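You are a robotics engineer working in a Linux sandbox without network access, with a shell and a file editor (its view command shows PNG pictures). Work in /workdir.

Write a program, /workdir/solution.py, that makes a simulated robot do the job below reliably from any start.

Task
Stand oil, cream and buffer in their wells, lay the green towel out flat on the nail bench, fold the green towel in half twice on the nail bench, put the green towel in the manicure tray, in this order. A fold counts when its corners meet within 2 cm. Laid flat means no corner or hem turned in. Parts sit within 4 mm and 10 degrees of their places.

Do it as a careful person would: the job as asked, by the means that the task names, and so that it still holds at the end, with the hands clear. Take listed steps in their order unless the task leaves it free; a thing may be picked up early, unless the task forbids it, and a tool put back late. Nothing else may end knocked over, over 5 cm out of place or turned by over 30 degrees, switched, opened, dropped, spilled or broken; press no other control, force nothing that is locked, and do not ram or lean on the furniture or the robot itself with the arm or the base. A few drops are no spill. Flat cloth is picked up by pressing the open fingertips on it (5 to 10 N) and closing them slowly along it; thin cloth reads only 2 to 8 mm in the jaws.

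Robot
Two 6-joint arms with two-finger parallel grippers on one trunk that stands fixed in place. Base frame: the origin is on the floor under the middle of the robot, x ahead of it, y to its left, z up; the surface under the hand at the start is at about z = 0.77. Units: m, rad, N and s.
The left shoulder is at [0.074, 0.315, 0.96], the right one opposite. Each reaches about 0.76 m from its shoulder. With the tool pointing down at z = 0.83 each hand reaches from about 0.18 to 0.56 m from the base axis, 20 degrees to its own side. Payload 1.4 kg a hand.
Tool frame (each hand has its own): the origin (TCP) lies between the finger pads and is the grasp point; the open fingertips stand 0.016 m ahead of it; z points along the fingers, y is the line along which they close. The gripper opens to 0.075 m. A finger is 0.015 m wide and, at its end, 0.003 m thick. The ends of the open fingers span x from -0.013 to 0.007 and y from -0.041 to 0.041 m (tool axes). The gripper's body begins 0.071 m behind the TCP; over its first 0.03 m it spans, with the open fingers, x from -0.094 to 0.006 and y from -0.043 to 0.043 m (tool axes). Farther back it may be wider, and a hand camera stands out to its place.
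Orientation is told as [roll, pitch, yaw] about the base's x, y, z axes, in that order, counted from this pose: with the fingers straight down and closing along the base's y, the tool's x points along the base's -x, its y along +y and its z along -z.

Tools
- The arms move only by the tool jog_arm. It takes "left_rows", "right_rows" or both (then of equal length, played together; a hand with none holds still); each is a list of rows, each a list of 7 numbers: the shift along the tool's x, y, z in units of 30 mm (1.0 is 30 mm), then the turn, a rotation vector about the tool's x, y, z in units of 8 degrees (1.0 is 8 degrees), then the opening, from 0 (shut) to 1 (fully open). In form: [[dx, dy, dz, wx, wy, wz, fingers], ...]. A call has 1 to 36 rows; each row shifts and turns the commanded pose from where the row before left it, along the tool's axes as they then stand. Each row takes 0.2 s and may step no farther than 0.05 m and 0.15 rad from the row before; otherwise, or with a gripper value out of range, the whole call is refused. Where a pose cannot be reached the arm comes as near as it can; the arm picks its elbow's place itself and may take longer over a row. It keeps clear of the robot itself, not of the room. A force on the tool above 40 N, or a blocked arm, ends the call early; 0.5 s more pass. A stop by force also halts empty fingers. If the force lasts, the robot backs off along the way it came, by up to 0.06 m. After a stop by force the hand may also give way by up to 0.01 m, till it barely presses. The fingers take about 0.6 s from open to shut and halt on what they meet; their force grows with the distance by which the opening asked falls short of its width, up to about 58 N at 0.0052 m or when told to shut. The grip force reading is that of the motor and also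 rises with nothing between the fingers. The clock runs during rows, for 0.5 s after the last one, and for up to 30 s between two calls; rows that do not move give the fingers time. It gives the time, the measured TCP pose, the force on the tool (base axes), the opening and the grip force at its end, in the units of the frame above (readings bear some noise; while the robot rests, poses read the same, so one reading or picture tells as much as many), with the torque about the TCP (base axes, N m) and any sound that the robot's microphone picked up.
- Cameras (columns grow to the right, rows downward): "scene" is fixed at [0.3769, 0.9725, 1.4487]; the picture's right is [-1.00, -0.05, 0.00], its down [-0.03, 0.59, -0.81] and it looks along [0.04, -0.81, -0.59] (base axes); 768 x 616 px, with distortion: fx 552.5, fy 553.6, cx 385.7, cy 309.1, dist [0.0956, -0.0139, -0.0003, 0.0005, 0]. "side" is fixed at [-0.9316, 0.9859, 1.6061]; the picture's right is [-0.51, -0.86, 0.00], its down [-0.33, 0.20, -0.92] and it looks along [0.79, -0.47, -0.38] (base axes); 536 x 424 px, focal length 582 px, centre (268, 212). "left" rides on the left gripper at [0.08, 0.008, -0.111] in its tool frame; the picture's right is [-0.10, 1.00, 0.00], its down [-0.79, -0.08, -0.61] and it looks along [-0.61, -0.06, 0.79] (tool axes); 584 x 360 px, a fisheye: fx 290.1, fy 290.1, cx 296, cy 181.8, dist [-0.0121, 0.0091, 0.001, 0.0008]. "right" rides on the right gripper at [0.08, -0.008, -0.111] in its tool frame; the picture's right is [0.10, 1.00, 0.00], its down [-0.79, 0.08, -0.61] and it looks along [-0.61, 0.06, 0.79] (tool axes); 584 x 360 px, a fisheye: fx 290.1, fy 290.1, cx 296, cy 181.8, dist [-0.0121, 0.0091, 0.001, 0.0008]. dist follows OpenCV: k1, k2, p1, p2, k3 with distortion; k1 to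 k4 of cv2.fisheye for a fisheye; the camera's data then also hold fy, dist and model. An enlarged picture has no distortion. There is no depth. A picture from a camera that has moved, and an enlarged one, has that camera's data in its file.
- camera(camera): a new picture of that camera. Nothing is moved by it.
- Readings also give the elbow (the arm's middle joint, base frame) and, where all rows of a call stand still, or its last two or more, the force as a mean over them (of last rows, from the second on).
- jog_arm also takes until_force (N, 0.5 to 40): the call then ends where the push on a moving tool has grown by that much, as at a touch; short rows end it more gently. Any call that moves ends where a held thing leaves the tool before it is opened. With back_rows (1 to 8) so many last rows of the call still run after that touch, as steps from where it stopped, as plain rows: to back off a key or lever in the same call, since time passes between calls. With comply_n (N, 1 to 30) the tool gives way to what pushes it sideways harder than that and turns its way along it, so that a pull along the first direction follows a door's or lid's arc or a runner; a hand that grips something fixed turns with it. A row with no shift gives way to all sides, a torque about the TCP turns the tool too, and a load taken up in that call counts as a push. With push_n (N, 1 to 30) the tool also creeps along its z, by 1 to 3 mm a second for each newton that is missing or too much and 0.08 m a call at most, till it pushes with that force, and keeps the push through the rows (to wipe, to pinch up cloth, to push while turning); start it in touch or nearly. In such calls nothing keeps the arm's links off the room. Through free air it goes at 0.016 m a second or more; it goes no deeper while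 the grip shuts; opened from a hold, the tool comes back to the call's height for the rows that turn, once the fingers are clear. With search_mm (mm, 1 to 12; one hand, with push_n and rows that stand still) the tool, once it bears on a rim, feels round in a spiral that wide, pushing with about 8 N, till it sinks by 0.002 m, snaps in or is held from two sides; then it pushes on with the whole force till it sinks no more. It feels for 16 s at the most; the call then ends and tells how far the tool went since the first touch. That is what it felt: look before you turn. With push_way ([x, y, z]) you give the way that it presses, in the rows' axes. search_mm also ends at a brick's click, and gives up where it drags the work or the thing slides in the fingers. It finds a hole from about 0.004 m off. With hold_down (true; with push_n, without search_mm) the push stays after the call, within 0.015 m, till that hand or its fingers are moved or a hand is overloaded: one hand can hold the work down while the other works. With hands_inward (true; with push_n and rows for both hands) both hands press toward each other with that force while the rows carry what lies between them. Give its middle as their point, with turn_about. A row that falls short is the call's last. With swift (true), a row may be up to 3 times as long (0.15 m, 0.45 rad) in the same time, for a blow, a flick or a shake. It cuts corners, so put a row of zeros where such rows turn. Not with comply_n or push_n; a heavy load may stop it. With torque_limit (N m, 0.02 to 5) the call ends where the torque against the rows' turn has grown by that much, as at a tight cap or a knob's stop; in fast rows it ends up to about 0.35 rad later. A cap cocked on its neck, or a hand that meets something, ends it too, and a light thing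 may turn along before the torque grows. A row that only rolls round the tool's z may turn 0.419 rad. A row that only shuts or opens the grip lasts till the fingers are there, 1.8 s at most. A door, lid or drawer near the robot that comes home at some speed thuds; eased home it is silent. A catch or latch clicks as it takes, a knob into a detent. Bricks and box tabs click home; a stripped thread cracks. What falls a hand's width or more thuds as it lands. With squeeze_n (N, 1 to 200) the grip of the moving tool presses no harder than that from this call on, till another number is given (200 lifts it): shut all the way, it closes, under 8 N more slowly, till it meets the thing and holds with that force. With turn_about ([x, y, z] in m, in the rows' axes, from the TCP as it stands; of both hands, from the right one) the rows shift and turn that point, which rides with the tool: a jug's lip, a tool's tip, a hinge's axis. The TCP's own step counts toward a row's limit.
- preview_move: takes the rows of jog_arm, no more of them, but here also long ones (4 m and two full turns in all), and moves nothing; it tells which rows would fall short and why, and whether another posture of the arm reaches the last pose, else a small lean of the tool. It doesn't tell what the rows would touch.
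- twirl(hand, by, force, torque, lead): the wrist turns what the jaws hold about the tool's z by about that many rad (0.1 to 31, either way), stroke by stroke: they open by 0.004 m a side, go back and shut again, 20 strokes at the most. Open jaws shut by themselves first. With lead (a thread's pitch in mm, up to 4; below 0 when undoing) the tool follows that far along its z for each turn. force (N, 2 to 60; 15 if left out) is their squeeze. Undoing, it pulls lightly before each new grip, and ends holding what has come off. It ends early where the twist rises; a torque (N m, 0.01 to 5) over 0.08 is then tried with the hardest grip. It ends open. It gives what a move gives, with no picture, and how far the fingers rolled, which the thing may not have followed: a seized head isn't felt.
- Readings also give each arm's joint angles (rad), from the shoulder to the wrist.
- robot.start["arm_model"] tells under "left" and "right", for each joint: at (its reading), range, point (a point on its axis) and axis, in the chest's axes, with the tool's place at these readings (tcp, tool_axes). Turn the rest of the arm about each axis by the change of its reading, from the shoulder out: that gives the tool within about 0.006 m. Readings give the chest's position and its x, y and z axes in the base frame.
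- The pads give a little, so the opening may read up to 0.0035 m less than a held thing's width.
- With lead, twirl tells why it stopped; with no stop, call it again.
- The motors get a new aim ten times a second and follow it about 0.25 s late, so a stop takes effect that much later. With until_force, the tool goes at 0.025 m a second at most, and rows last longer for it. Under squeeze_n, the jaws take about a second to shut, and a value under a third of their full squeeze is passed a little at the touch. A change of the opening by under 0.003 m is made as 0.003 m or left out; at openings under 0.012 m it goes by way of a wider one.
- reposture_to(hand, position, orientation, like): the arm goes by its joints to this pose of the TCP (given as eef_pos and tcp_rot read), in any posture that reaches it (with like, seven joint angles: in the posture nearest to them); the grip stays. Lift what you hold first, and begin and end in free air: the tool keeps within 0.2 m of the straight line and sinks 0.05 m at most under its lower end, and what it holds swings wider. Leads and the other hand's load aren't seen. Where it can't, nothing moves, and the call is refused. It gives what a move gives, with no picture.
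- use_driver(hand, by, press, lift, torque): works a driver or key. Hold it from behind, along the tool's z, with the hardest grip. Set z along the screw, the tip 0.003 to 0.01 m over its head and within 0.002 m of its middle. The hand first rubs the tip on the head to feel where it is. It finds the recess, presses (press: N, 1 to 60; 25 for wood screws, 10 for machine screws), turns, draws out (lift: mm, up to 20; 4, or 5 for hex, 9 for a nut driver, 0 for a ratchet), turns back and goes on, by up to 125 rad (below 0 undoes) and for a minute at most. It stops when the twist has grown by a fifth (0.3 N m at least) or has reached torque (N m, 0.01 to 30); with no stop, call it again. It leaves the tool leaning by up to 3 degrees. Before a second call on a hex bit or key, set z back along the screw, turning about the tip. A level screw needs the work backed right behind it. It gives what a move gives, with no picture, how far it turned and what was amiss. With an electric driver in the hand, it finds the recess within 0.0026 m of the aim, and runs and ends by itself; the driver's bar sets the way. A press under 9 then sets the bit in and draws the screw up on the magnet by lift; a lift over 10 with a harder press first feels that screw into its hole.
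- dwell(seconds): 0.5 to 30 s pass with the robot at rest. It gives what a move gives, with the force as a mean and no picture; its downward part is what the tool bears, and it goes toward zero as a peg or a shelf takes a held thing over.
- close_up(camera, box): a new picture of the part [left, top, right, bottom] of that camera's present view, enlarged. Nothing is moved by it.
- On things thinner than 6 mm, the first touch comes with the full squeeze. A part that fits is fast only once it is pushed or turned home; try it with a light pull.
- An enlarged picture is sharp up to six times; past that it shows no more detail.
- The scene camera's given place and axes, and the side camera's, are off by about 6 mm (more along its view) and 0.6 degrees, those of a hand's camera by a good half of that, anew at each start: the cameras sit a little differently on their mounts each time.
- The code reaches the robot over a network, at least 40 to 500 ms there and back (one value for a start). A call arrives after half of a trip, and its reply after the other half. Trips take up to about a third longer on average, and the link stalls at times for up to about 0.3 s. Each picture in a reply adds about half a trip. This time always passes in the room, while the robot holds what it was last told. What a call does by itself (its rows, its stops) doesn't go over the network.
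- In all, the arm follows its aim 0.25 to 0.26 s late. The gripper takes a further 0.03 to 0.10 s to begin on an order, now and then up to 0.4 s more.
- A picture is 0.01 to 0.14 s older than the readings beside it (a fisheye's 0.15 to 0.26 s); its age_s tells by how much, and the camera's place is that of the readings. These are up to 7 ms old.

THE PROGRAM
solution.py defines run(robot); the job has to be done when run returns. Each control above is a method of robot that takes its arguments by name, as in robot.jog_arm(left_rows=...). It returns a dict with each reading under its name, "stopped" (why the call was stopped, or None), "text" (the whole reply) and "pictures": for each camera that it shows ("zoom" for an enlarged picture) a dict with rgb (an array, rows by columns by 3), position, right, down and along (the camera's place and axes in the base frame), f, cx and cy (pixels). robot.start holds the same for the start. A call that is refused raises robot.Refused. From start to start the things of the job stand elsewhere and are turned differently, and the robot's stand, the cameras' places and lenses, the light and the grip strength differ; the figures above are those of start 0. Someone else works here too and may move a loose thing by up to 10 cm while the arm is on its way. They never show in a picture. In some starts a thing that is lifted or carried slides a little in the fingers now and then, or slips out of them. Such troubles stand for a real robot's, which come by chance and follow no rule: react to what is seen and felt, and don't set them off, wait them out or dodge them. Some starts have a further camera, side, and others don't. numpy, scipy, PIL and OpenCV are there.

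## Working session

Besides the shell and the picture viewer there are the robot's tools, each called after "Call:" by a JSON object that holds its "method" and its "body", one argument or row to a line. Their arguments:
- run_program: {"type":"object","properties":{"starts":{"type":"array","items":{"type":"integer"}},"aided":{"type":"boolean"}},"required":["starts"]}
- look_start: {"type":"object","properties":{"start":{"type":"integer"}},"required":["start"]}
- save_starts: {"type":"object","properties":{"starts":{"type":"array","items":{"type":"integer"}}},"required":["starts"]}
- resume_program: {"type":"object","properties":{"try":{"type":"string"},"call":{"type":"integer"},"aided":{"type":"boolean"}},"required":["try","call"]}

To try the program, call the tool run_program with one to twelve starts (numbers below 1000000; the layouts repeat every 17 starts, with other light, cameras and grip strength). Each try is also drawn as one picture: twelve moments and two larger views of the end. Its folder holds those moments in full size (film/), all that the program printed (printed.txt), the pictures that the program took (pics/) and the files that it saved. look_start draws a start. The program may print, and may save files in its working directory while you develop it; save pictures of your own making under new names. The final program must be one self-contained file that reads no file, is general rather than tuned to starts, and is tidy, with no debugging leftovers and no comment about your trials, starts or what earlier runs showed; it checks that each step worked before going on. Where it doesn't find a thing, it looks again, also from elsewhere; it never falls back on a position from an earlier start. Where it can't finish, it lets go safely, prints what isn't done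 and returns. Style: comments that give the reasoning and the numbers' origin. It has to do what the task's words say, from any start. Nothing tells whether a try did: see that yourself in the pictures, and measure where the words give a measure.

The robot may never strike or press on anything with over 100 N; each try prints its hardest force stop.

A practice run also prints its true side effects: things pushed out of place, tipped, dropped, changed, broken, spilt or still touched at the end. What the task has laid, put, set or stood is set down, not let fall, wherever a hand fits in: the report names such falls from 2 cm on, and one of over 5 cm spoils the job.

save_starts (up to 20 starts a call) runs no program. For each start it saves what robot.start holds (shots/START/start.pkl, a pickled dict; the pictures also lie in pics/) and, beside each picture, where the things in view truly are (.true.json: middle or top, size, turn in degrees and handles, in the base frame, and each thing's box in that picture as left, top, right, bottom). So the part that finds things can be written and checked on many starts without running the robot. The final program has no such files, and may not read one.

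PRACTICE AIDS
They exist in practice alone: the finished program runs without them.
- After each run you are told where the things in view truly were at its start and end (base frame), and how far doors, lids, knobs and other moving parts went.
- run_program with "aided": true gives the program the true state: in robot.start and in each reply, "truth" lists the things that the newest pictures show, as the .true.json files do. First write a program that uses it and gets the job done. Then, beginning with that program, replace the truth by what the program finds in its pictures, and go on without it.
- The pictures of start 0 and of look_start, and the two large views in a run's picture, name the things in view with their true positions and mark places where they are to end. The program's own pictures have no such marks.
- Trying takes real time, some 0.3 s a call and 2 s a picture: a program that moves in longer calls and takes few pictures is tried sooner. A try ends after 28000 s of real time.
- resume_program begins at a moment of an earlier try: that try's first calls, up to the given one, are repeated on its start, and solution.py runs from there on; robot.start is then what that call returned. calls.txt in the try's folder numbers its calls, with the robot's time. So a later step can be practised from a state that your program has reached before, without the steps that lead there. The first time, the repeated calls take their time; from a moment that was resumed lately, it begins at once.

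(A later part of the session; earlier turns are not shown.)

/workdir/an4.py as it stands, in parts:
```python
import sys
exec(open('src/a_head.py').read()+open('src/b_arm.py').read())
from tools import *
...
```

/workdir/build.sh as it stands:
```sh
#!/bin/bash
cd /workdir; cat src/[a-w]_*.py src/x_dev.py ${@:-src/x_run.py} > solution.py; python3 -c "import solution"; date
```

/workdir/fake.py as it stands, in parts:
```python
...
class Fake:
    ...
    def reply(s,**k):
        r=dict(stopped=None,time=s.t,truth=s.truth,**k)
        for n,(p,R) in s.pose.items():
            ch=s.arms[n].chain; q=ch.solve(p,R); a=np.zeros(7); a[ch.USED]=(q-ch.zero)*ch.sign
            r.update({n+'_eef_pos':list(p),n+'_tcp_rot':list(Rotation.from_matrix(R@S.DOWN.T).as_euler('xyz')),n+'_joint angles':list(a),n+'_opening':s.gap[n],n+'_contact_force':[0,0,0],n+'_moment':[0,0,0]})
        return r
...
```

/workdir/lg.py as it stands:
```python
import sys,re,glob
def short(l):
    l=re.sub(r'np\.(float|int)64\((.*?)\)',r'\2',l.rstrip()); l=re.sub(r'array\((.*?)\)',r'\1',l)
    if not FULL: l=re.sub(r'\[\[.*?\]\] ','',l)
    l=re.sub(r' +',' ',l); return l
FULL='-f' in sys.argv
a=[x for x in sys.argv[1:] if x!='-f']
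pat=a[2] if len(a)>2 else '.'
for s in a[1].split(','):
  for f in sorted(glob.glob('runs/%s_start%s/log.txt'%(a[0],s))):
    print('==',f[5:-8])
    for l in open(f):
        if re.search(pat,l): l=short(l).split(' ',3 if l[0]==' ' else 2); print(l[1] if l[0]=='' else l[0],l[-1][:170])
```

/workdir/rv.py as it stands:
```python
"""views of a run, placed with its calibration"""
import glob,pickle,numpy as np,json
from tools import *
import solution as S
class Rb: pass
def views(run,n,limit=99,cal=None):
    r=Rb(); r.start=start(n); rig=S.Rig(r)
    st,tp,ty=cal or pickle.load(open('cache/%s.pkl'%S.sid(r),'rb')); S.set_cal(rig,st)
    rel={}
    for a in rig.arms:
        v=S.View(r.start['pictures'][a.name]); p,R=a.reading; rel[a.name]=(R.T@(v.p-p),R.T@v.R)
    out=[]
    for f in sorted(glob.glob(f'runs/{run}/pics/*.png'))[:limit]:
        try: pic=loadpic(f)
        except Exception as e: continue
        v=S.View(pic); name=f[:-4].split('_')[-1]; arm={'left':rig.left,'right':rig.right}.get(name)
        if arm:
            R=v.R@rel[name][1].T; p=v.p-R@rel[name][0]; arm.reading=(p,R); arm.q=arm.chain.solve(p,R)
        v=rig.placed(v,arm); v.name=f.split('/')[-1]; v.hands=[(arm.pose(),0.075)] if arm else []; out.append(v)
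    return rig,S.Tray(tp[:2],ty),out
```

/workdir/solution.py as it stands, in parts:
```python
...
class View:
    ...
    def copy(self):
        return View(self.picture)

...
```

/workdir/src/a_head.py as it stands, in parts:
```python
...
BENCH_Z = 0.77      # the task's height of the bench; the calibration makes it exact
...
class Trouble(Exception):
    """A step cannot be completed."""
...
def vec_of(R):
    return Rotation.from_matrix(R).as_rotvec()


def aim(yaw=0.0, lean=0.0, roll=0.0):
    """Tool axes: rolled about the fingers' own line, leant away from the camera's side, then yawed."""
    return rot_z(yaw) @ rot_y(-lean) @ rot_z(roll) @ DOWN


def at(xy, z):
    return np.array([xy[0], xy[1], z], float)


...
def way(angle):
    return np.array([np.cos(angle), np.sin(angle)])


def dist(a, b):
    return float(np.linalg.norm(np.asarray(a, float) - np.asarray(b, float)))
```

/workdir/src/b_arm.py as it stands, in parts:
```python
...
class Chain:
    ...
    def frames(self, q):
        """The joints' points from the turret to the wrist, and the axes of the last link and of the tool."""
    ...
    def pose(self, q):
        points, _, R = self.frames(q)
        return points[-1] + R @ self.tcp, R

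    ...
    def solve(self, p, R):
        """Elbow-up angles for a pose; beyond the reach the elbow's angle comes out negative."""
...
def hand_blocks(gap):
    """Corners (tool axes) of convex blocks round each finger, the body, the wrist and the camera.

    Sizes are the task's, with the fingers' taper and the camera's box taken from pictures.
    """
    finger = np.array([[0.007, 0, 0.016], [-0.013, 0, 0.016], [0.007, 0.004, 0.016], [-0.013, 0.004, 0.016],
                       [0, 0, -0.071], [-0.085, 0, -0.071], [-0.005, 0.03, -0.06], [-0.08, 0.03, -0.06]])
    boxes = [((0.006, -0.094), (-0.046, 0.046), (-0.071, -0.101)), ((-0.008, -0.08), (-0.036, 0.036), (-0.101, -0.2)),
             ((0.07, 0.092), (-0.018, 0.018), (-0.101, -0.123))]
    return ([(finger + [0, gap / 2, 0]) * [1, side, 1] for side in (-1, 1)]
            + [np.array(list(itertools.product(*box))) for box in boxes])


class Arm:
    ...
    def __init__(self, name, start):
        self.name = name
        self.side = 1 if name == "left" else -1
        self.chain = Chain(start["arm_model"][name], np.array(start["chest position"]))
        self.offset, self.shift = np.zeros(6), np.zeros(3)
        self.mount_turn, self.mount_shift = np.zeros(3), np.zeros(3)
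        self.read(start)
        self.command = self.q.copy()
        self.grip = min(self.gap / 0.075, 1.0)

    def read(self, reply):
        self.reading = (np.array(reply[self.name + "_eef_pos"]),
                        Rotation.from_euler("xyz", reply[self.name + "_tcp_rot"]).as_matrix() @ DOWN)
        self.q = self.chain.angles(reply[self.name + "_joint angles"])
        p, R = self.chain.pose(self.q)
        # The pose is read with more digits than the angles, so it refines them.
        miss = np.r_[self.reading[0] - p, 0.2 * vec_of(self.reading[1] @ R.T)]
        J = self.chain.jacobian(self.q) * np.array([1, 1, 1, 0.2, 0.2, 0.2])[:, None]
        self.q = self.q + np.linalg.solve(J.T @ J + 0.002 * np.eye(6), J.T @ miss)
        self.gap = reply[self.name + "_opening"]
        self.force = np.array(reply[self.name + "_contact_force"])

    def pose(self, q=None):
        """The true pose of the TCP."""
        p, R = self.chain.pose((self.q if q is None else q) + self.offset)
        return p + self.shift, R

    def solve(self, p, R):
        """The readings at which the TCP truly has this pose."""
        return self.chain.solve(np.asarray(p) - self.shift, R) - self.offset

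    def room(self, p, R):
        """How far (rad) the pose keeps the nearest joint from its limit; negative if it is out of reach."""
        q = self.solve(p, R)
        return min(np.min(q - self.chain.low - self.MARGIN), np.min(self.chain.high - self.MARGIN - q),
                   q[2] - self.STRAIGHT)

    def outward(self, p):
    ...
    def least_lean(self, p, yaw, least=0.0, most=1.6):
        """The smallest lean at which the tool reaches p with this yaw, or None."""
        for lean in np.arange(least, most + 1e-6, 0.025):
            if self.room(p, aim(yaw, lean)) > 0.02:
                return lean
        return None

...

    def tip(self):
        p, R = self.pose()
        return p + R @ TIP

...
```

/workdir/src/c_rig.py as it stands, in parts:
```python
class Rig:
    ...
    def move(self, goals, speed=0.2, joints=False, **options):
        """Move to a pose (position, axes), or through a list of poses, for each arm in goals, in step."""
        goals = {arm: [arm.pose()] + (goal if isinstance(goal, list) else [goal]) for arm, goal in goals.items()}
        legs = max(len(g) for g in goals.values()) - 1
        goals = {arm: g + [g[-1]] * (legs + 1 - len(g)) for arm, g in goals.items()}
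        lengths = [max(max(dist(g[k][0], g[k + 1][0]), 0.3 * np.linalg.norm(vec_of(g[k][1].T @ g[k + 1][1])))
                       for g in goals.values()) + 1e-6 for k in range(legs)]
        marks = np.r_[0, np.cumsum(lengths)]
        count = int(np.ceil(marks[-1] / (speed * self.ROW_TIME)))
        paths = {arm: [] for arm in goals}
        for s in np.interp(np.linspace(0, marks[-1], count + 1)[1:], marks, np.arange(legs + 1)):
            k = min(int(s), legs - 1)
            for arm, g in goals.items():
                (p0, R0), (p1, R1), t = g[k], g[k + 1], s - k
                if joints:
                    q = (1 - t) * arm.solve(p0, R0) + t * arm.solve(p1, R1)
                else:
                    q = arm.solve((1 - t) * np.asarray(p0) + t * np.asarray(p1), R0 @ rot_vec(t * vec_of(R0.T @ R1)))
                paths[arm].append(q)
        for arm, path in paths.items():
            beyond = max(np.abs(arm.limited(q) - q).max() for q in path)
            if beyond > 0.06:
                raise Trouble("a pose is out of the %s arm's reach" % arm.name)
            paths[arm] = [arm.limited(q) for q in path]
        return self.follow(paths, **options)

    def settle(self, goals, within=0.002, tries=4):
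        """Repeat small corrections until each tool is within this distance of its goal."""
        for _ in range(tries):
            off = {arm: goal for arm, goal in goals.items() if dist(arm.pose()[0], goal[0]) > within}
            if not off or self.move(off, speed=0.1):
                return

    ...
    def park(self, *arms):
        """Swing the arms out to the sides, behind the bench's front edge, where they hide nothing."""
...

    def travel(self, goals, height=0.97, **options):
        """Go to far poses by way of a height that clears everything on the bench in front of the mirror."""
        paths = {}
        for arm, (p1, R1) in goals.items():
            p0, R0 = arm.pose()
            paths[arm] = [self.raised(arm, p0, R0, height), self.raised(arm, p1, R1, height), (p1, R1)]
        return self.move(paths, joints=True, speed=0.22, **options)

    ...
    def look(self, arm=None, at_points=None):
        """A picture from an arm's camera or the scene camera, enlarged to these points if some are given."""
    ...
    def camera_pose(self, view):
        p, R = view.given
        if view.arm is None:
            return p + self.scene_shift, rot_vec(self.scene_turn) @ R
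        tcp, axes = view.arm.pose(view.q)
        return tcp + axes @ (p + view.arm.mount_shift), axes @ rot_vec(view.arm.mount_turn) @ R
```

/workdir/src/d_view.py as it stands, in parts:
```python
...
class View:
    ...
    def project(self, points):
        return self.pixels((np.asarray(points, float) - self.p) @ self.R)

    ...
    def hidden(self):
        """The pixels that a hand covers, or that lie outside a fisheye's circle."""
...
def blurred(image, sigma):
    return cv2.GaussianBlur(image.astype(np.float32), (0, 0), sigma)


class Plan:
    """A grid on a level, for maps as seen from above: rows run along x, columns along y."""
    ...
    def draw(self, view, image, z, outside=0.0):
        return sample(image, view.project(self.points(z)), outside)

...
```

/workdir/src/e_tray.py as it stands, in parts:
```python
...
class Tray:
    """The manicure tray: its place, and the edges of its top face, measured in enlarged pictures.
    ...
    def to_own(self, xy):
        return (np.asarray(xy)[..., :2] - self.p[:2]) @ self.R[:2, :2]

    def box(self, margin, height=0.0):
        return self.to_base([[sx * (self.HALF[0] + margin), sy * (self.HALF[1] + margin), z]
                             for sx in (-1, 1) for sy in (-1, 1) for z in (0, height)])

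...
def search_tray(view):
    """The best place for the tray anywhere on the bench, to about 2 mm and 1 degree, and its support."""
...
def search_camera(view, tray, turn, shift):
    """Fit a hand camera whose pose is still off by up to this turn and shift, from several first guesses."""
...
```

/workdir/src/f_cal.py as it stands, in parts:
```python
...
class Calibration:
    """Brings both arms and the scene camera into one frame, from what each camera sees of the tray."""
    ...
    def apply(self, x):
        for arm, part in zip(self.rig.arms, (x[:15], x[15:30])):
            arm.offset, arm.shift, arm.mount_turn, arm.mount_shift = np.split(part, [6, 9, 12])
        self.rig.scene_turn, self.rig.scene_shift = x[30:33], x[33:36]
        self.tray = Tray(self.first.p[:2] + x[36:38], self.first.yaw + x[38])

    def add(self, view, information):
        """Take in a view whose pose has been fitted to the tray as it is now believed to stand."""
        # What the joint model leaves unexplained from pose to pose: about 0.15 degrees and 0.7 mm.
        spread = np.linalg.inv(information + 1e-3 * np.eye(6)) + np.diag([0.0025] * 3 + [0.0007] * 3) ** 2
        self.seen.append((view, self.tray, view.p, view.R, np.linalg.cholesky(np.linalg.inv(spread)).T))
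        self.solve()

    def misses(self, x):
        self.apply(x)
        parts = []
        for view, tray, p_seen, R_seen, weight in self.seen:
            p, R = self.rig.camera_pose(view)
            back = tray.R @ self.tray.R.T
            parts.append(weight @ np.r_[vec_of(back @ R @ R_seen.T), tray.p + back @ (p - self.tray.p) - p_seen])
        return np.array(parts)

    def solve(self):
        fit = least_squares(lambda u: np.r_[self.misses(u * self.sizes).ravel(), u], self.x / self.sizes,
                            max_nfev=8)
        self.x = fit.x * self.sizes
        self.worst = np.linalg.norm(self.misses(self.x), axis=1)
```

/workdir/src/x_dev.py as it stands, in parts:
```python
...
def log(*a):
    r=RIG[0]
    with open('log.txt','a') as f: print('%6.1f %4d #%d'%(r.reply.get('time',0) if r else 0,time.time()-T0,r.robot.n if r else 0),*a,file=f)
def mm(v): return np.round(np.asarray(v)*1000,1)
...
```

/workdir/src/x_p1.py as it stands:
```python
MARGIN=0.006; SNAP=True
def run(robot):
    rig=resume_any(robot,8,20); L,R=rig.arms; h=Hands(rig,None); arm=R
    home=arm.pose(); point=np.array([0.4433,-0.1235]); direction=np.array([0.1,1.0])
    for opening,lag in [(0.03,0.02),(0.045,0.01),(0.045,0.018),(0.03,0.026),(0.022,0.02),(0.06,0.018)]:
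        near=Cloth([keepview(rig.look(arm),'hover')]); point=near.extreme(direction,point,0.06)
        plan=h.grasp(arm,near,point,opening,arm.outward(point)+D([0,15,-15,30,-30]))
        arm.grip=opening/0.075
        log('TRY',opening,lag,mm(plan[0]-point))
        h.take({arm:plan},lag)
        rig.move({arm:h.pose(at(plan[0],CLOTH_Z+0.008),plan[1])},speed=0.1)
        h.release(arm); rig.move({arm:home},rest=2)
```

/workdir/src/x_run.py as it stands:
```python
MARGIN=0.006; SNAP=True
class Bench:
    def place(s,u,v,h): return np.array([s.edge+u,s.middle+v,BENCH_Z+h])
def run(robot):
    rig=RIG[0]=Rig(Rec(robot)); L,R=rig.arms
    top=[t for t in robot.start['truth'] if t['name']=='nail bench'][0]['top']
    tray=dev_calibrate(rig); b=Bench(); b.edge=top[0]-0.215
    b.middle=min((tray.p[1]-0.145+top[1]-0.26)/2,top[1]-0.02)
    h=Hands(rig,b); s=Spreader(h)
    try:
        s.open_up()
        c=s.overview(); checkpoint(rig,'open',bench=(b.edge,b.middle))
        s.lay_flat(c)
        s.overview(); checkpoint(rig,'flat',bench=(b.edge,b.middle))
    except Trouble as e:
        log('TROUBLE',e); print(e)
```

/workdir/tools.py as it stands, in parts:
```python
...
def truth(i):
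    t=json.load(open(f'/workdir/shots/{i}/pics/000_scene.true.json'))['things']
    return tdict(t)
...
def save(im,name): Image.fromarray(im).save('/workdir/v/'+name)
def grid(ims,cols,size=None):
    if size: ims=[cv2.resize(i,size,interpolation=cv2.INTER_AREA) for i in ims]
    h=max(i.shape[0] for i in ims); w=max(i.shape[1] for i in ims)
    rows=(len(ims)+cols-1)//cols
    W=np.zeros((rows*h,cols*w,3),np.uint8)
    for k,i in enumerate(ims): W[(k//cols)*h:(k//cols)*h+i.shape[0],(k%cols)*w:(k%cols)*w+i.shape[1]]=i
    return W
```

View /workdir/v/a.png

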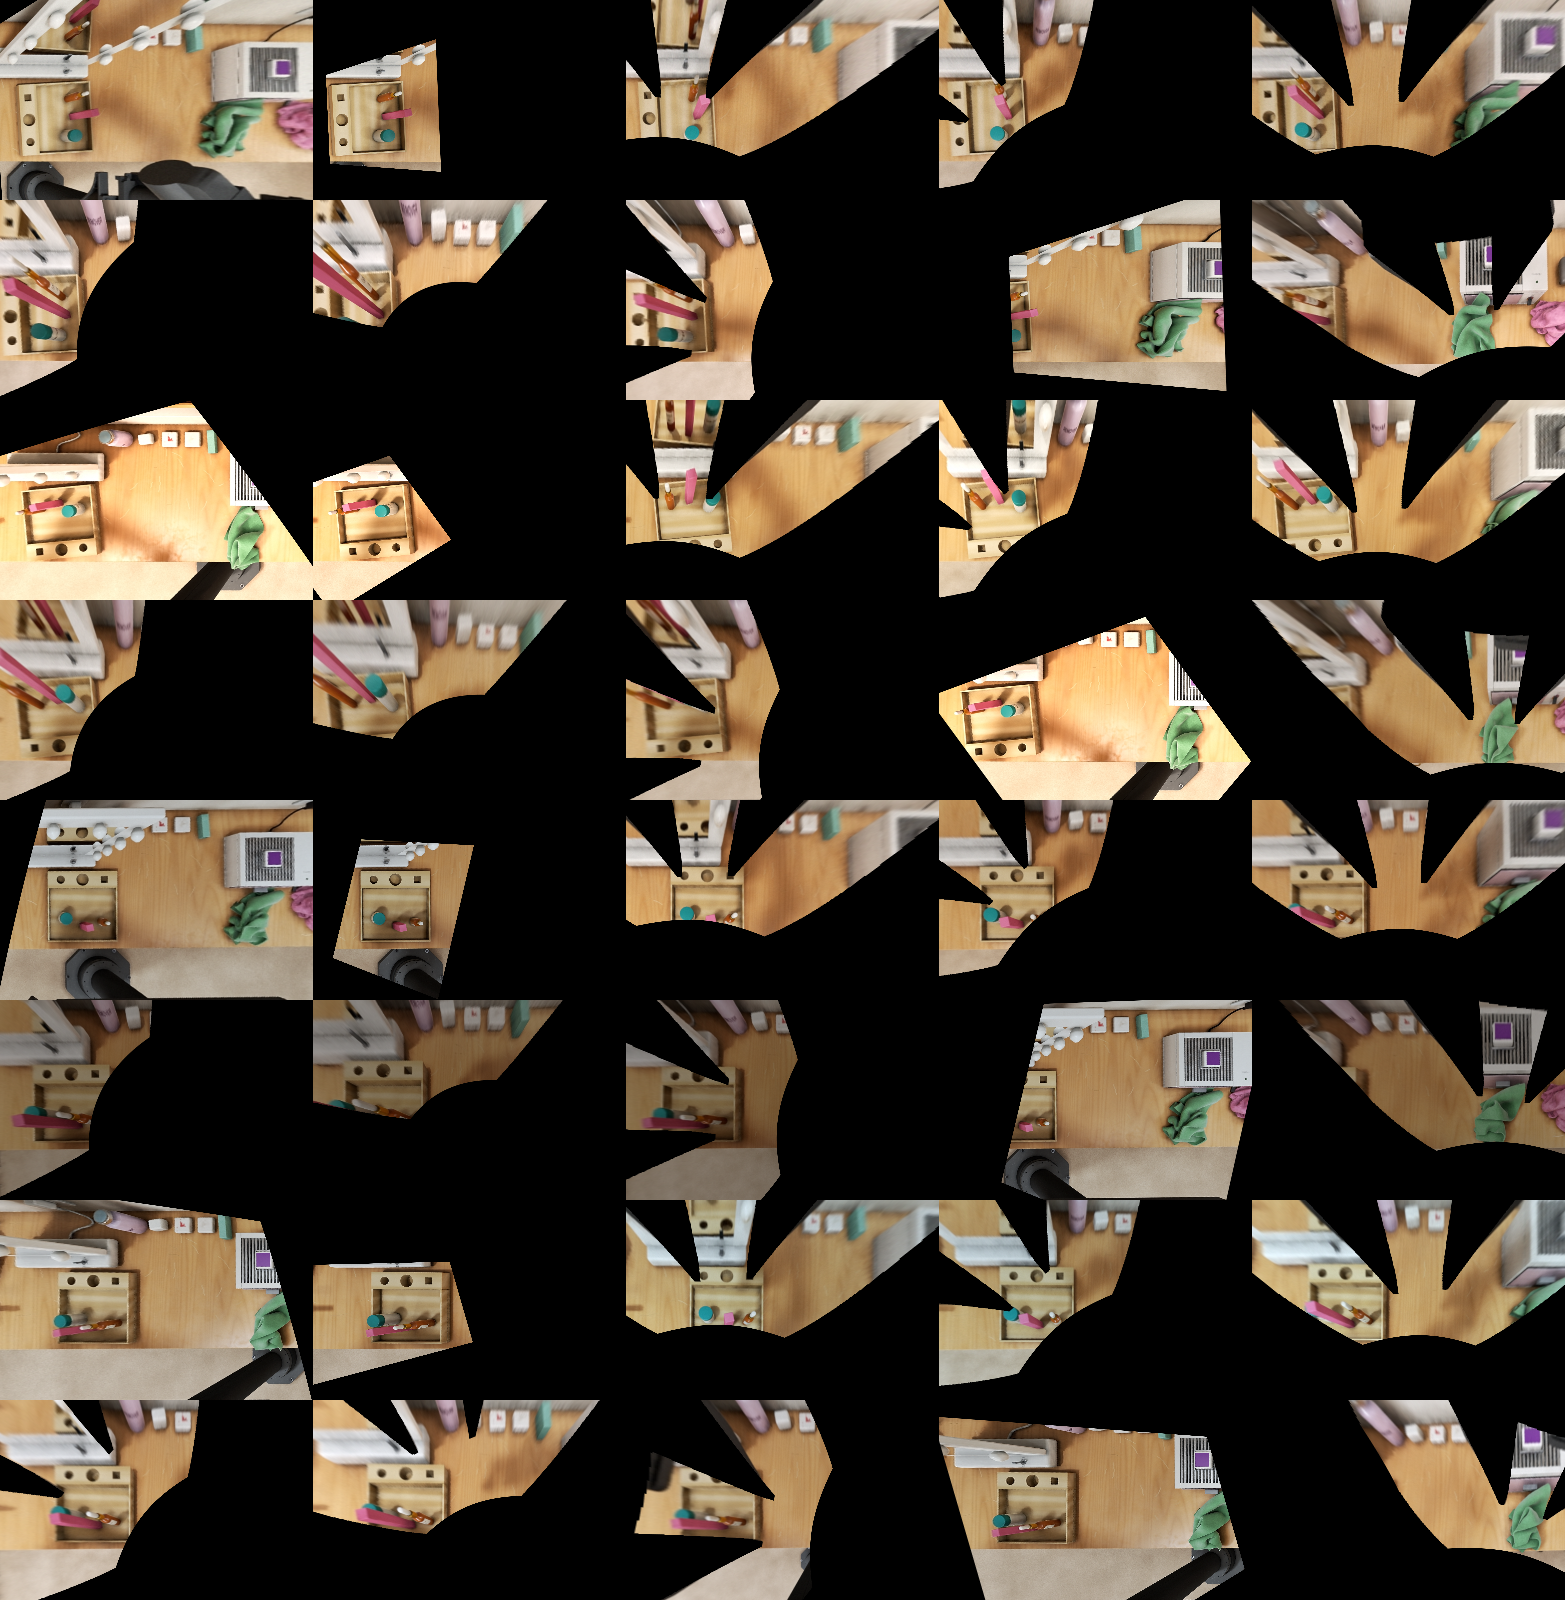

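```bash
cd /workdir; python3 lg.py 009 0,2,4,15 'stretch' | cut -c1-70; grep -h worst runs/009*/log.txt | cut -c18-
```

```text
== 009_start0
154.9 #73 stretch 402.8 19.1 [-2.3, 3.4]
155.9 #74 stretch 418.7 16.0 [-3.6, 4.1]
157.1 #75 stretch 431.4 12.7 [-2.8, 3.7]
158.2 #76 stretch 437.1 5.6 [-2.8, 4.1]
158.2 #76 stretched 437.1 open 0.19 top 1.032
187.1 #95 stretch 338.0 22.5 [-2.5, 4.8]
188.3 #96 stretch 359.4 21.4 [-2.8, 4.6]
189.4 #97 stretch 366.6 7.2 [-3.5, 5.1]
189.4 #97 stretched 366.6 open 0.23 top 1.072
225.8 #117 stretch 367.9 20.9 [-2.9, 4.8]
== 009_start2
98.8 #42 stretch 404.1 16.9 [-2.4, 2.8]
100.1 #43 stretch 419.1 15.0 [-3.5, 3.0]
101.3 #44 stretch 433.8 14.7 [-3.2, 3.3]
102.7 #45 stretch 440.5 6.7 [-1.7, 3.2]
102.7 #45 stretched 440.5 open 0.26 top 1.035
== 009_start4
97.8 #41 stretch 391.1 24.0 [-8.0, 0.9]
99.0 #42 stretch 405.8 14.7 [-5.5, 2.4]
100.2 #43 stretch 414.5 8.7 [-6.7, 5.2]
100.2 #43 stretched 414.5 open 0.18 top 1.043
132.8 #59 stretch 333.3 23.3 [-5.8, 1.1]
134.1 #60 stretch 357.3 24.0 [-3.6, 1.2]
135.3 #61 stretch 367.9 10.5 [-7.1, 1.6]
135.3 #61 stretched 367.9 open 0.23 top 1.085
178.0 #79 stretch 266.6 21.4 [-7.2, 0.9]
179.2 #80 stretch 287.9 21.3 [-7.8, 1.9]
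180.5 #81 stretch 308.7 20.9 [-6.9, 1.4]
181.9 #82 stretch 330.1 21.4 [-5.9, 0.8]
183.1 #83 stretch 350.8 20.7 [-6.4, 0.8]
184.4 #84 stretch 366.8 15.9 [-6.1, 1.8]
== 009_start15
102.4 #41 stretch 403.8 18.4 [-5.6, 3.4]
103.7 #42 stretch 420.6 16.8 [-5.0, 2.8]
105.0 #43 stretch 435.6 15.0 [-5.4, 2.6]
106.3 #44 stretch 441.5 5.9 [-6.1, 2.9]
106.3 #44 stretched 441.5 open 0.30 top 1.020
137.3 #59 stretch 320.0 20.6 [-5.8, 2.7]
138.6 #60 stretch 337.6 17.6 [-6.6, 2.4]
139.9 #61 stretch 351.1 13.4 [-7.5, 2.1]
141.2 #62 stretch 356.8 5.7 [-6.4, 3.3]
141.2 #62 stretched 356.8 open 0.26 top 1.069
 worst [0.5 1.3 1.9 1.5 2.2 2.4 2.7]
 worst [0.2 1.7 2.1 2.8 1.2 0.9 0.5]
 worst [1.9 1.1 1.2 2.1 1.  1.3 0.8]
 worst [0.5 0.9 1.2 1.5 1.9 1.4 2.3]
 worst [0.4 1.  2.1 2.  8.5 2.9 3.7]
 worst [0.2 0.9 2.2 1.9 1.  1.4 1.4]
```

```bash
cd /workdir; python3 - <<'EOF'
from rv import *
ims=[]
for n in (0,14,11,3):
    rig,tray,V=views('009_start%d'%n,n,9); T=truth(n)
    for v in V[5:9]:
        P=np.array([T[k]['centre'] for k in ('cuticle oil','hand cream','nail buffer')]); uv=v.project(np.r_[P+[0,0,0.06],P-[0,0,0.05]])
        c=(uv.min(0)+uv.max(0))/2; h=max(np.ptp(uv,axis=0).max()*0.62,40)
        M=np.array([[240/h,0,240-c[0]*240/h],[0,240/h,200-c[1]*240/h]]); ims.append(cv2.warpAffine(v.rgb,M,(480,400),flags=cv2.INTER_CUBIC))
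save(grid(ims,4),'a.png')
for n in range(17):
    T=truth(n); t=T['manicure tray']; tr=S.Tray(t['centre'][:2],np.radians(t['yaw']))
    print(n,[(np.round(tr.to_own(T[k]['centre'])*1000).astype(int).tolist()) for k in ('cuticle oil','hand cream','nail buffer')],round(T['nail buffer']['yaw']-t['yaw']))
print([T[k]['size'] for k in ('cuticle oil','hand cream','nail buffer')])
EOF
```

```text
0 [[75, -60], [-70, -44], [5, -76]] 12
1 [[75, -60], [-70, -45], [5, -75]] 12
2 [[75, -60], [-70, -45], [5, -75]] 12
3 [[76, -60], [-69, -45], [6, -75]] 12
4 [[75, -61], [-70, -45], [4, -75]] 12
5 [[75, -60], [-70, -45], [5, -75]] 12
6 [[74, -60], [-71, -44], [4, -75]] 12
7 [[75, -59], [-69, -45], [6, -75]] 12
8 [[75, -59], [-70, -45], [5, -75]] 12
9 [[75, -60], [-70, -45], [5, -75]] 12
10 [[75, -59], [-70, -45], [6, -74]] 12
11 [[74, -60], [-71, -45], [4, -75]] 12
12 [[75, -60], [-70, -45], [5, -75]] 12
13 [[75, -60], [-70, -45], [5, -75]] 12
14 [[74, -61], [-70, -45], [4, -75]] 12
15 [[75, -60], [-70, -45], [5, -75]] 12
16 [[76, -60], [-69, -45], [5, -75]] 12
[[0.03, 0.03, 0.082], [0.047, 0.047, 0.046], [0.025, 0.025, 0.09]]
```

View /workdir/v/a.png

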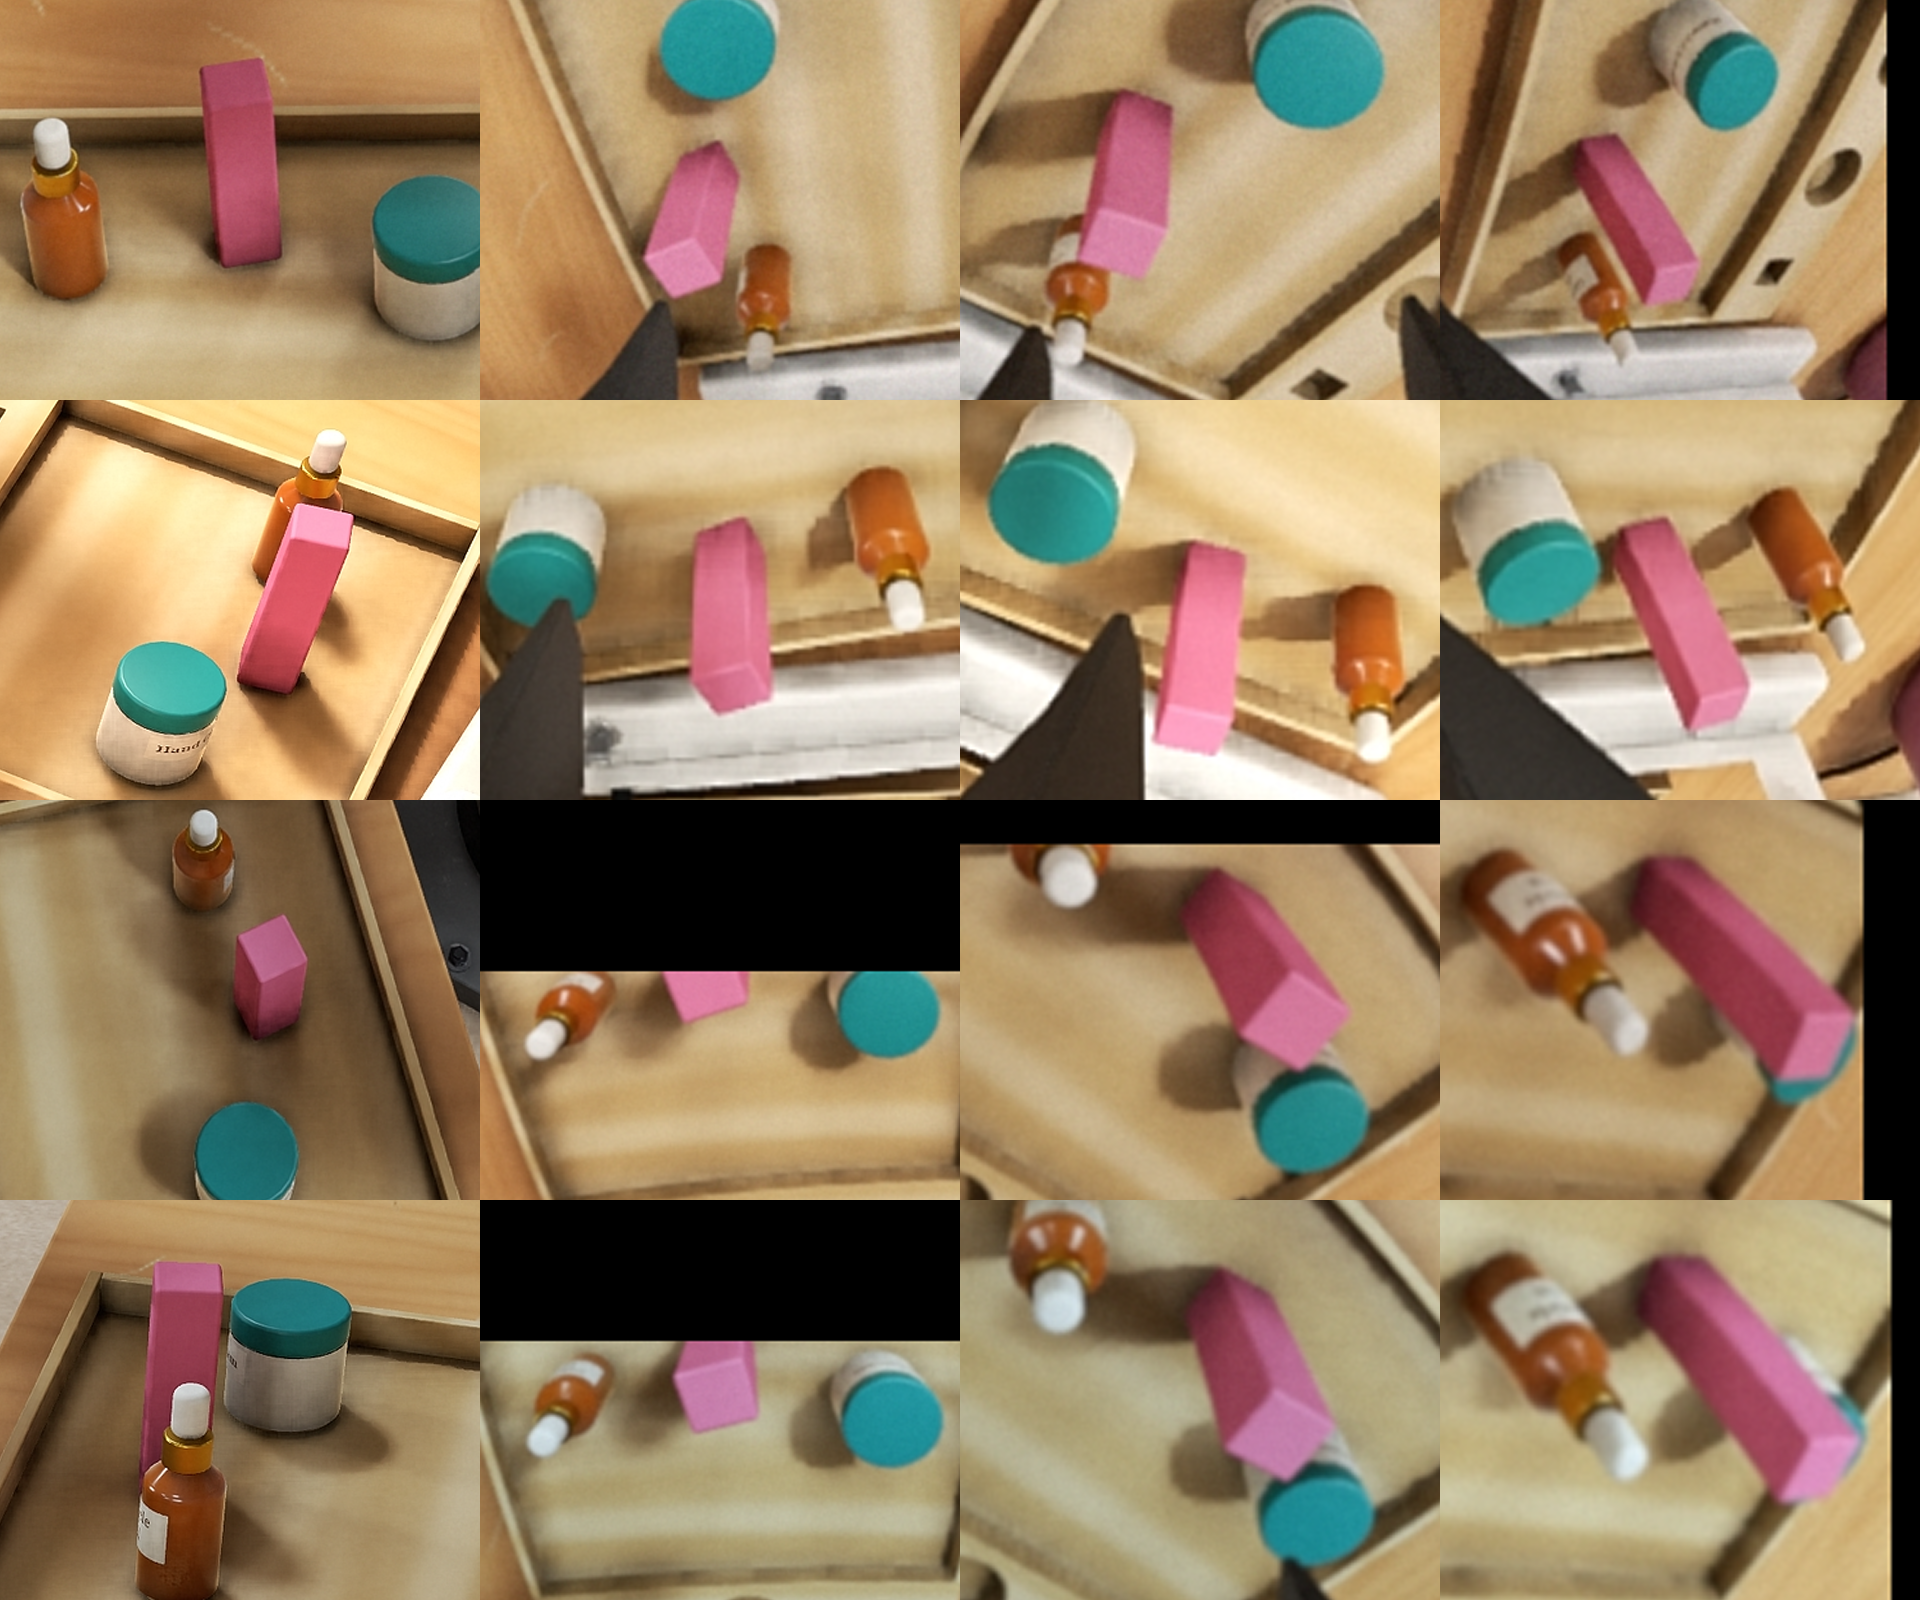

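```bash
cd /workdir; rm -f cache/0.6834_-0.6821_1.5633.pkl; python3 - <<'EOF'
import re
p='src/b_arm.py'; s=open(p).read()
s=s.replace('''             ((0.07, 0.092), (-0.018, 0.018), (-0.101, -0.123))]
    return ([(finger + [0, gap / 2, 0]) * [1, side, 1] for side in (-1, 1)]
            + [np.array(list(itertools.product(*box))) for box in boxes])
''','''             ((0.07, 0.092), (-0.018, 0.018), (-0.101, -0.123)), ((0.0, 0.07), (-0.012, 0.012), (-0.11, -0.125))]
    return ([(finger + [0, gap / 2, 0]) * [1, side, 1] for side in (-1, 1)]
            + [np.array(list(itertools.product(*box))) for box in boxes])


HAND = np.vstack(hand_blocks(0.075))
# The wrist's motor, from the wrist's point and in the last link's axes, as measured in pictures of the arm.
MOTOR = np.array(list(itertools.product((-0.105, 0.035), (-0.036, 0.036), (-0.04, 0.04))))
''')
s=s.replace('''        self.read(start)
        self.command''','''        self.fence = np.array([9.0, 9.0])   # the near right corner (x, y) of the ground that the mirror takes
        self.read(start)
        self.command''')
s=s.replace('''    def room(self, p, R):
        """How far (rad) the pose keeps the nearest joint from its limit; negative if it is out of reach."""
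        q = self.solve(p, R)
        return min(np.min(q - self.chain.low - self.MARGIN), np.min(self.chain.high - self.MARGIN - q),
                   q[2] - self.STRAIGHT)
''','''    def trespass(self, q):
        """How far the hand or the wrist reaches over the fence, whose side slants so that paths can round it."""
        points, link, R = self.chain.frames(q + self.offset)
        body = points[-1] + self.shift + np.vstack([(self.chain.tcp + HAND) @ R.T, MOTOR @ link.T])
        return np.max(body[:, 0] - self.fence[0] - 2 * np.maximum(self.fence[1] - body[:, 1], 0))

    def room(self, p, R):
        """How far (rad) the pose keeps from the joints' limits and the fence; negative if it is not to be had."""
        q = self.solve(p, R)
        joints = min(np.min(q - self.chain.low - self.MARGIN), np.min(self.chain.high - self.MARGIN - q),
                     q[2] - self.STRAIGHT)
        return joints if joints < 0 else min(joints, -5 * self.trespass(q))
''')
s=s.replace('''        self.force = np.array(reply[self.name + "_contact_force"])
''','''        self.force = np.array(reply[self.name + "_contact_force"])
''')
s=s.replace('''    def tip(self):''','''    def lean(self):
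        return np.arccos(np.clip(-self.pose()[1][2, 2], -1, 1))

    def tip(self):''')
open(p,'w').write(s)

p='src/c_rig.py'; s=open(p).read()
s=s.replace('''                paths[arm].append(q)
''','''                over = arm.trespass(q)
                if over > 0:
                    p, R = arm.pose(q)
                    q = arm.solve(p - [over, 0, 0], R)
                paths[arm].append(q)
''')
s=s.replace('''        """Repeat small corrections until each tool is within this distance of its goal."""
        for _ in range(tries):
            off = {arm: goal for arm, goal in goals.items() if dist(arm.pose()[0], goal[0]) > within}
''','''        """Repeat small corrections until each tool is within this distance of its goal; a degree counts as 1 mm."""
        for _ in range(tries):
            off = {arm: (p, R) for arm, (p, R) in goals.items()
                   if max(dist(arm.pose()[0], p), 0.057 * np.linalg.norm(vec_of(arm.pose()[1].T @ R))) > within}
''')
s=s.replace('def travel(self, goals, height=0.97, **options):','def travel(self, goals, height=0.94, **options):')
open(p,'w').write(s)
EOF
cat >> src/f_cal.py <<'EOF'

def find_tray(rig):
    """The tray and the picture it was found in: the scene camera's, or failing that the left hand's."""
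    for arm in (None, rig.left, None):
        if arm:
            rig.travel({arm: (np.array([0.3, 0.3, 1.02]), aim(0.0, 0.3))}, rest=2)
        else:
            rig.park()
        view = rig.look(arm)
        tray, support = search_tray(view)
        log("tray", mm(tray.p), round(np.degrees(tray.yaw)), "support %.2f" % support)
        if support > 0.2:
            return tray, view
    raise Trouble("the manicure tray is not in sight")


def calibrate(rig):
    """Calibrate arms and cameras on the tray. Returns the tray and the pictures taken on the way."""
    # Each hand looks from three sides, so that the errors of its joints can be told apart; further places stand
    # by for pictures that do not fit. Given as x and y from the tray's middle, height, yaw and lean.
    stations = {rig.left: [(-0.04, 0.0, 0.97, 0, 12), (-0.04, -0.07, 0.96, 45, 15), (-0.08, -0.28, 0.95, 5, 15),
                           (-0.06, 0.04, 0.99, -25, 15), (-0.07, -0.14, 0.98, 25, 15)],
                rig.right: [(-0.03, -0.2, 0.96, 50, 15), (0.0, -0.22, 0.93, 15, 30), (-0.08, -0.3, 0.95, 75, 10),
                            (-0.06, -0.17, 0.98, 35, 20), (-0.05, -0.26, 0.97, 60, 20)]}
    for _ in range(3):
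        tray, first = find_tray(rig)
        calibration, views = Calibration(rig, tray), [first]
        for arm in rig.arms:
            arm.fence = tray.p[:2] + [0.158, -0.25]     # until the mirror is seen: all that lies behind the tray
        rig.park()
        calibration.look(None, 0.015, 0.01)
        for arm, places in stations.items():
            fitted = 0
            for dx, dy, z, yaw, least in places:
                p, yaw = at(tray.p[:2] + [dx, dy], z), np.radians(yaw)
                lean = arm.least_lean(p, yaw, np.radians(least), np.radians(least + 40))
                if fitted < 3 and lean is not None:
                    rig.travel({arm: (p, aim(yaw, lean))}, rest=2)
                    fitted += calibration.look(arm, *((0.06, 0.012) if fitted else (0.2, 0.03)))
            rig.park(arm)
        # The tray is the gauge, so it must have stood still: the scene camera has to agree with itself.
        views += [seen[0] for seen in calibration.seen]
        if calibration.look(None, 0.015, 0.01) and all(sum(v.arm is arm for v in views) >= 2 for arm in rig.arms):
            for view in views:
                view.p, view.R = rig.camera_pose(view)
            return calibration.tray, views
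    raise Trouble("the cameras cannot be calibrated on the tray")
EOF
python3 - <<'EOF'
p='/workdir/src/f_cal.py'; s=open(p).read()
a=s.index('    def add(self'); b=s.index('    def misses')
s=s[:a]+'''    def look(self, arm, turn, shift):
        """Take a picture, from a camera that is off by so much at the most, and use it if it fits the others."""
        view = self.rig.look(arm, None if arm else self.tray.box(0.02, 0.09))
        count, information = search_camera(view, self.tray, turn, shift)
        # What the joint model leaves unexplained from pose to pose: about 0.15 degrees and 0.7 mm.
        spread = np.linalg.inv(information + 1e-3 * np.eye(6)) + np.diag([0.0025] * 3 + [0.0007] * 3) ** 2
        self.seen.append((view, self.tray, view.p, view.R, np.linalg.cholesky(np.linalg.inv(spread)).T))
        fit = least_squares(lambda u: np.r_[self.misses(u * self.sizes).ravel(), u], self.x / self.sizes, max_nfev=8)
        # Sound pictures miss the joint fit by up to 4 of their standard deviations, wrong matches by 8 or more.
        worst = np.linalg.norm(self.misses(fit.x * self.sizes), axis=1).max()
        log(" cal", arm and arm.name, count, "worst %.1f" % worst)
        good = count >= 50 and worst < 5.5
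        if good:
            self.x = fit.x * self.sizes
        else:
            self.seen.pop()
        self.apply(self.x)
        return good

'''+s[b:]
a=s.index('    def solve(self):'); b=s.index('def find_tray')
s=s[:a].rstrip()+'\n\n\n'+s[b:]
open(p,'w').write(s)
EOF
cat > src/g_bench.py <<'EOF'


class Bench:
    """The free stretch of bench to the right of the tray.

    A place on it is given as u from the front edge, v to the left of its middle and h above it.
    """

    def __init__(self, views, tray):
        plan = Plan(tray.p[:2] - [0.3, 0.9], tray.p[:2] + [0.3, 0.1], 0.002)
        xs, ys = plan.xy[:, 0, 0], plan.xy[0, :, 1]
        tray_side = tray.box(0)[:, 1].min()
        beside = (ys < tray_side - 0.02) & (ys > tray_side - 0.3)
        # The bench is a warmer colour than the floor and all that stands on it. Each camera has its own cast,
        # so warmth is counted in units of what that camera sees beside the tray.
        maps = []
        for view in views:
            r, _, b = np.moveaxis(blurred(view.rgb, 1.0), -1, 0)
            warmth = plan.draw(view, np.where(view.hidden(), np.float32("nan"), (r - b) / (r + b + 20)), BENCH_Z, np.nan)
            patch = warmth[abs(xs - tray.p[0] - 0.03) < 0.13][:, beside]
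            if np.isfinite(patch).mean() > 0.1:
                maps.append(warmth / np.nanmedian(patch))
        maps = np.array(maps)
        rise = np.nansum(np.clip(maps[:, 3:] - maps[:, :-3], -0.3, 0.3)[:, :, beside], axis=(0, 2))
        self.edge = xs[np.argmax(rise * (xs[3:] < tray.p[0] - 0.1))] + 1.5 * plan.step
        # A tall thing hides bench from some cameras only, so a spot is bare if any of them sees it bare.
        bare = np.nan_to_num(maps).max(0) > 0.6
        taken = lambda near, far: bare[(xs > self.edge + near) & (xs < self.edge + far)].mean(0) < 0.4
        right = ys[taken(0.26, 0.32) & (ys < tray_side - 0.1)].max(initial=ys[0])
        self.middle = min((right + tray_side) / 2, right + 0.24)
        self.mirror_end = ys[taken(0.335, 0.385) & (ys > self.middle)].min(initial=tray_side)

    def place(self, u, v, h=0.0):
        return np.array([self.edge + u, self.middle + v, BENCH_Z + h])
EOF
mv src/j_spread.py /tmp/j_old.py; ./build.sh src/x_p1.py; python3 - <<'EOF'
from rv import *
for n in (0,1,3,10,11,14):
    rig,tray,V=views('009_start%d'%n,n,12); T=truth(n); b=T['nail bench_top']['top']
    B=S.Bench(V[4:12],tray); ts=tray.box(0)[:,1].min(); r=b[1]-0.26
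    print(n,'edge err %.1f middle err %.1f mirror err %.1f'%((B.edge-b[0]+0.215)*1e3,(B.middle-min((r+ts)/2,r+0.24))*1e3,(B.mirror_end-b[1]-0.26)*1e3),'yaw err',np.degrees(tray.yaw)%360-T['manicure tray']['yaw']%360)
EOF
```

```text
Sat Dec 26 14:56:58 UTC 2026
0 edge err -6.0 middle err -10.0 mirror err -27.6 yaw err -0.6974274193932182
1 edge err -5.0 middle err -7.0 mirror err 9.0 yaw err -0.0422859384709966
3 edge err -3.0 middle err -3.5 mirror err -63.6 yaw err 0.759460545362117
10 edge err 1.0 middle err -5.0 mirror err -83.3 yaw err 0.3668109897129739
11 edge err -2.0 middle err -4.5 mirror err -86.0 yaw err 0.402075270975331
14 edge err -8.0 middle err -11.0 mirror err 14.6 yaw err -0.6109121872621586
```

```bash
cd /workdir; sed -i 's/^        taken = lambda/        self.bare = np.nan_to_num(maps).max(0)  #DEV\n        taken = lambda/' src/g_bench.py; cat > build.sh <<'EOF'
#!/bin/bash
cd /workdir; cat src/[a-w]_*.py src/x_dev.py ${@:-src/x_run.py} > solution.py; python3 -m py_compile solution.py && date
EOF
./build.sh src/x_p1.py; python3 - <<'EOF'
from rv import *
ims=[]
for n in (0,1,3,10,11,14):
    rig,tray,V=views('009_start%d'%n,n,12); T=truth(n); b=T['nail bench_top']['top']
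    B=S.Bench(V[4:12],tray); im=cv2.applyColorMap((np.clip(B.bare,0,1.5)*170).astype(np.uint8),cv2.COLORMAP_JET)[...,::-1].copy()
    for y in (b[1]-0.26,b[1]+0.26): 
        c=int((y-tray.p[1]+0.9)/0.002); im[:,c]=255
    ims.append(im[::-1,::-1])
save(grid(ims,3),'a.png')
EOF
```

```text
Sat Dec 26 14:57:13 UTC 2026
```

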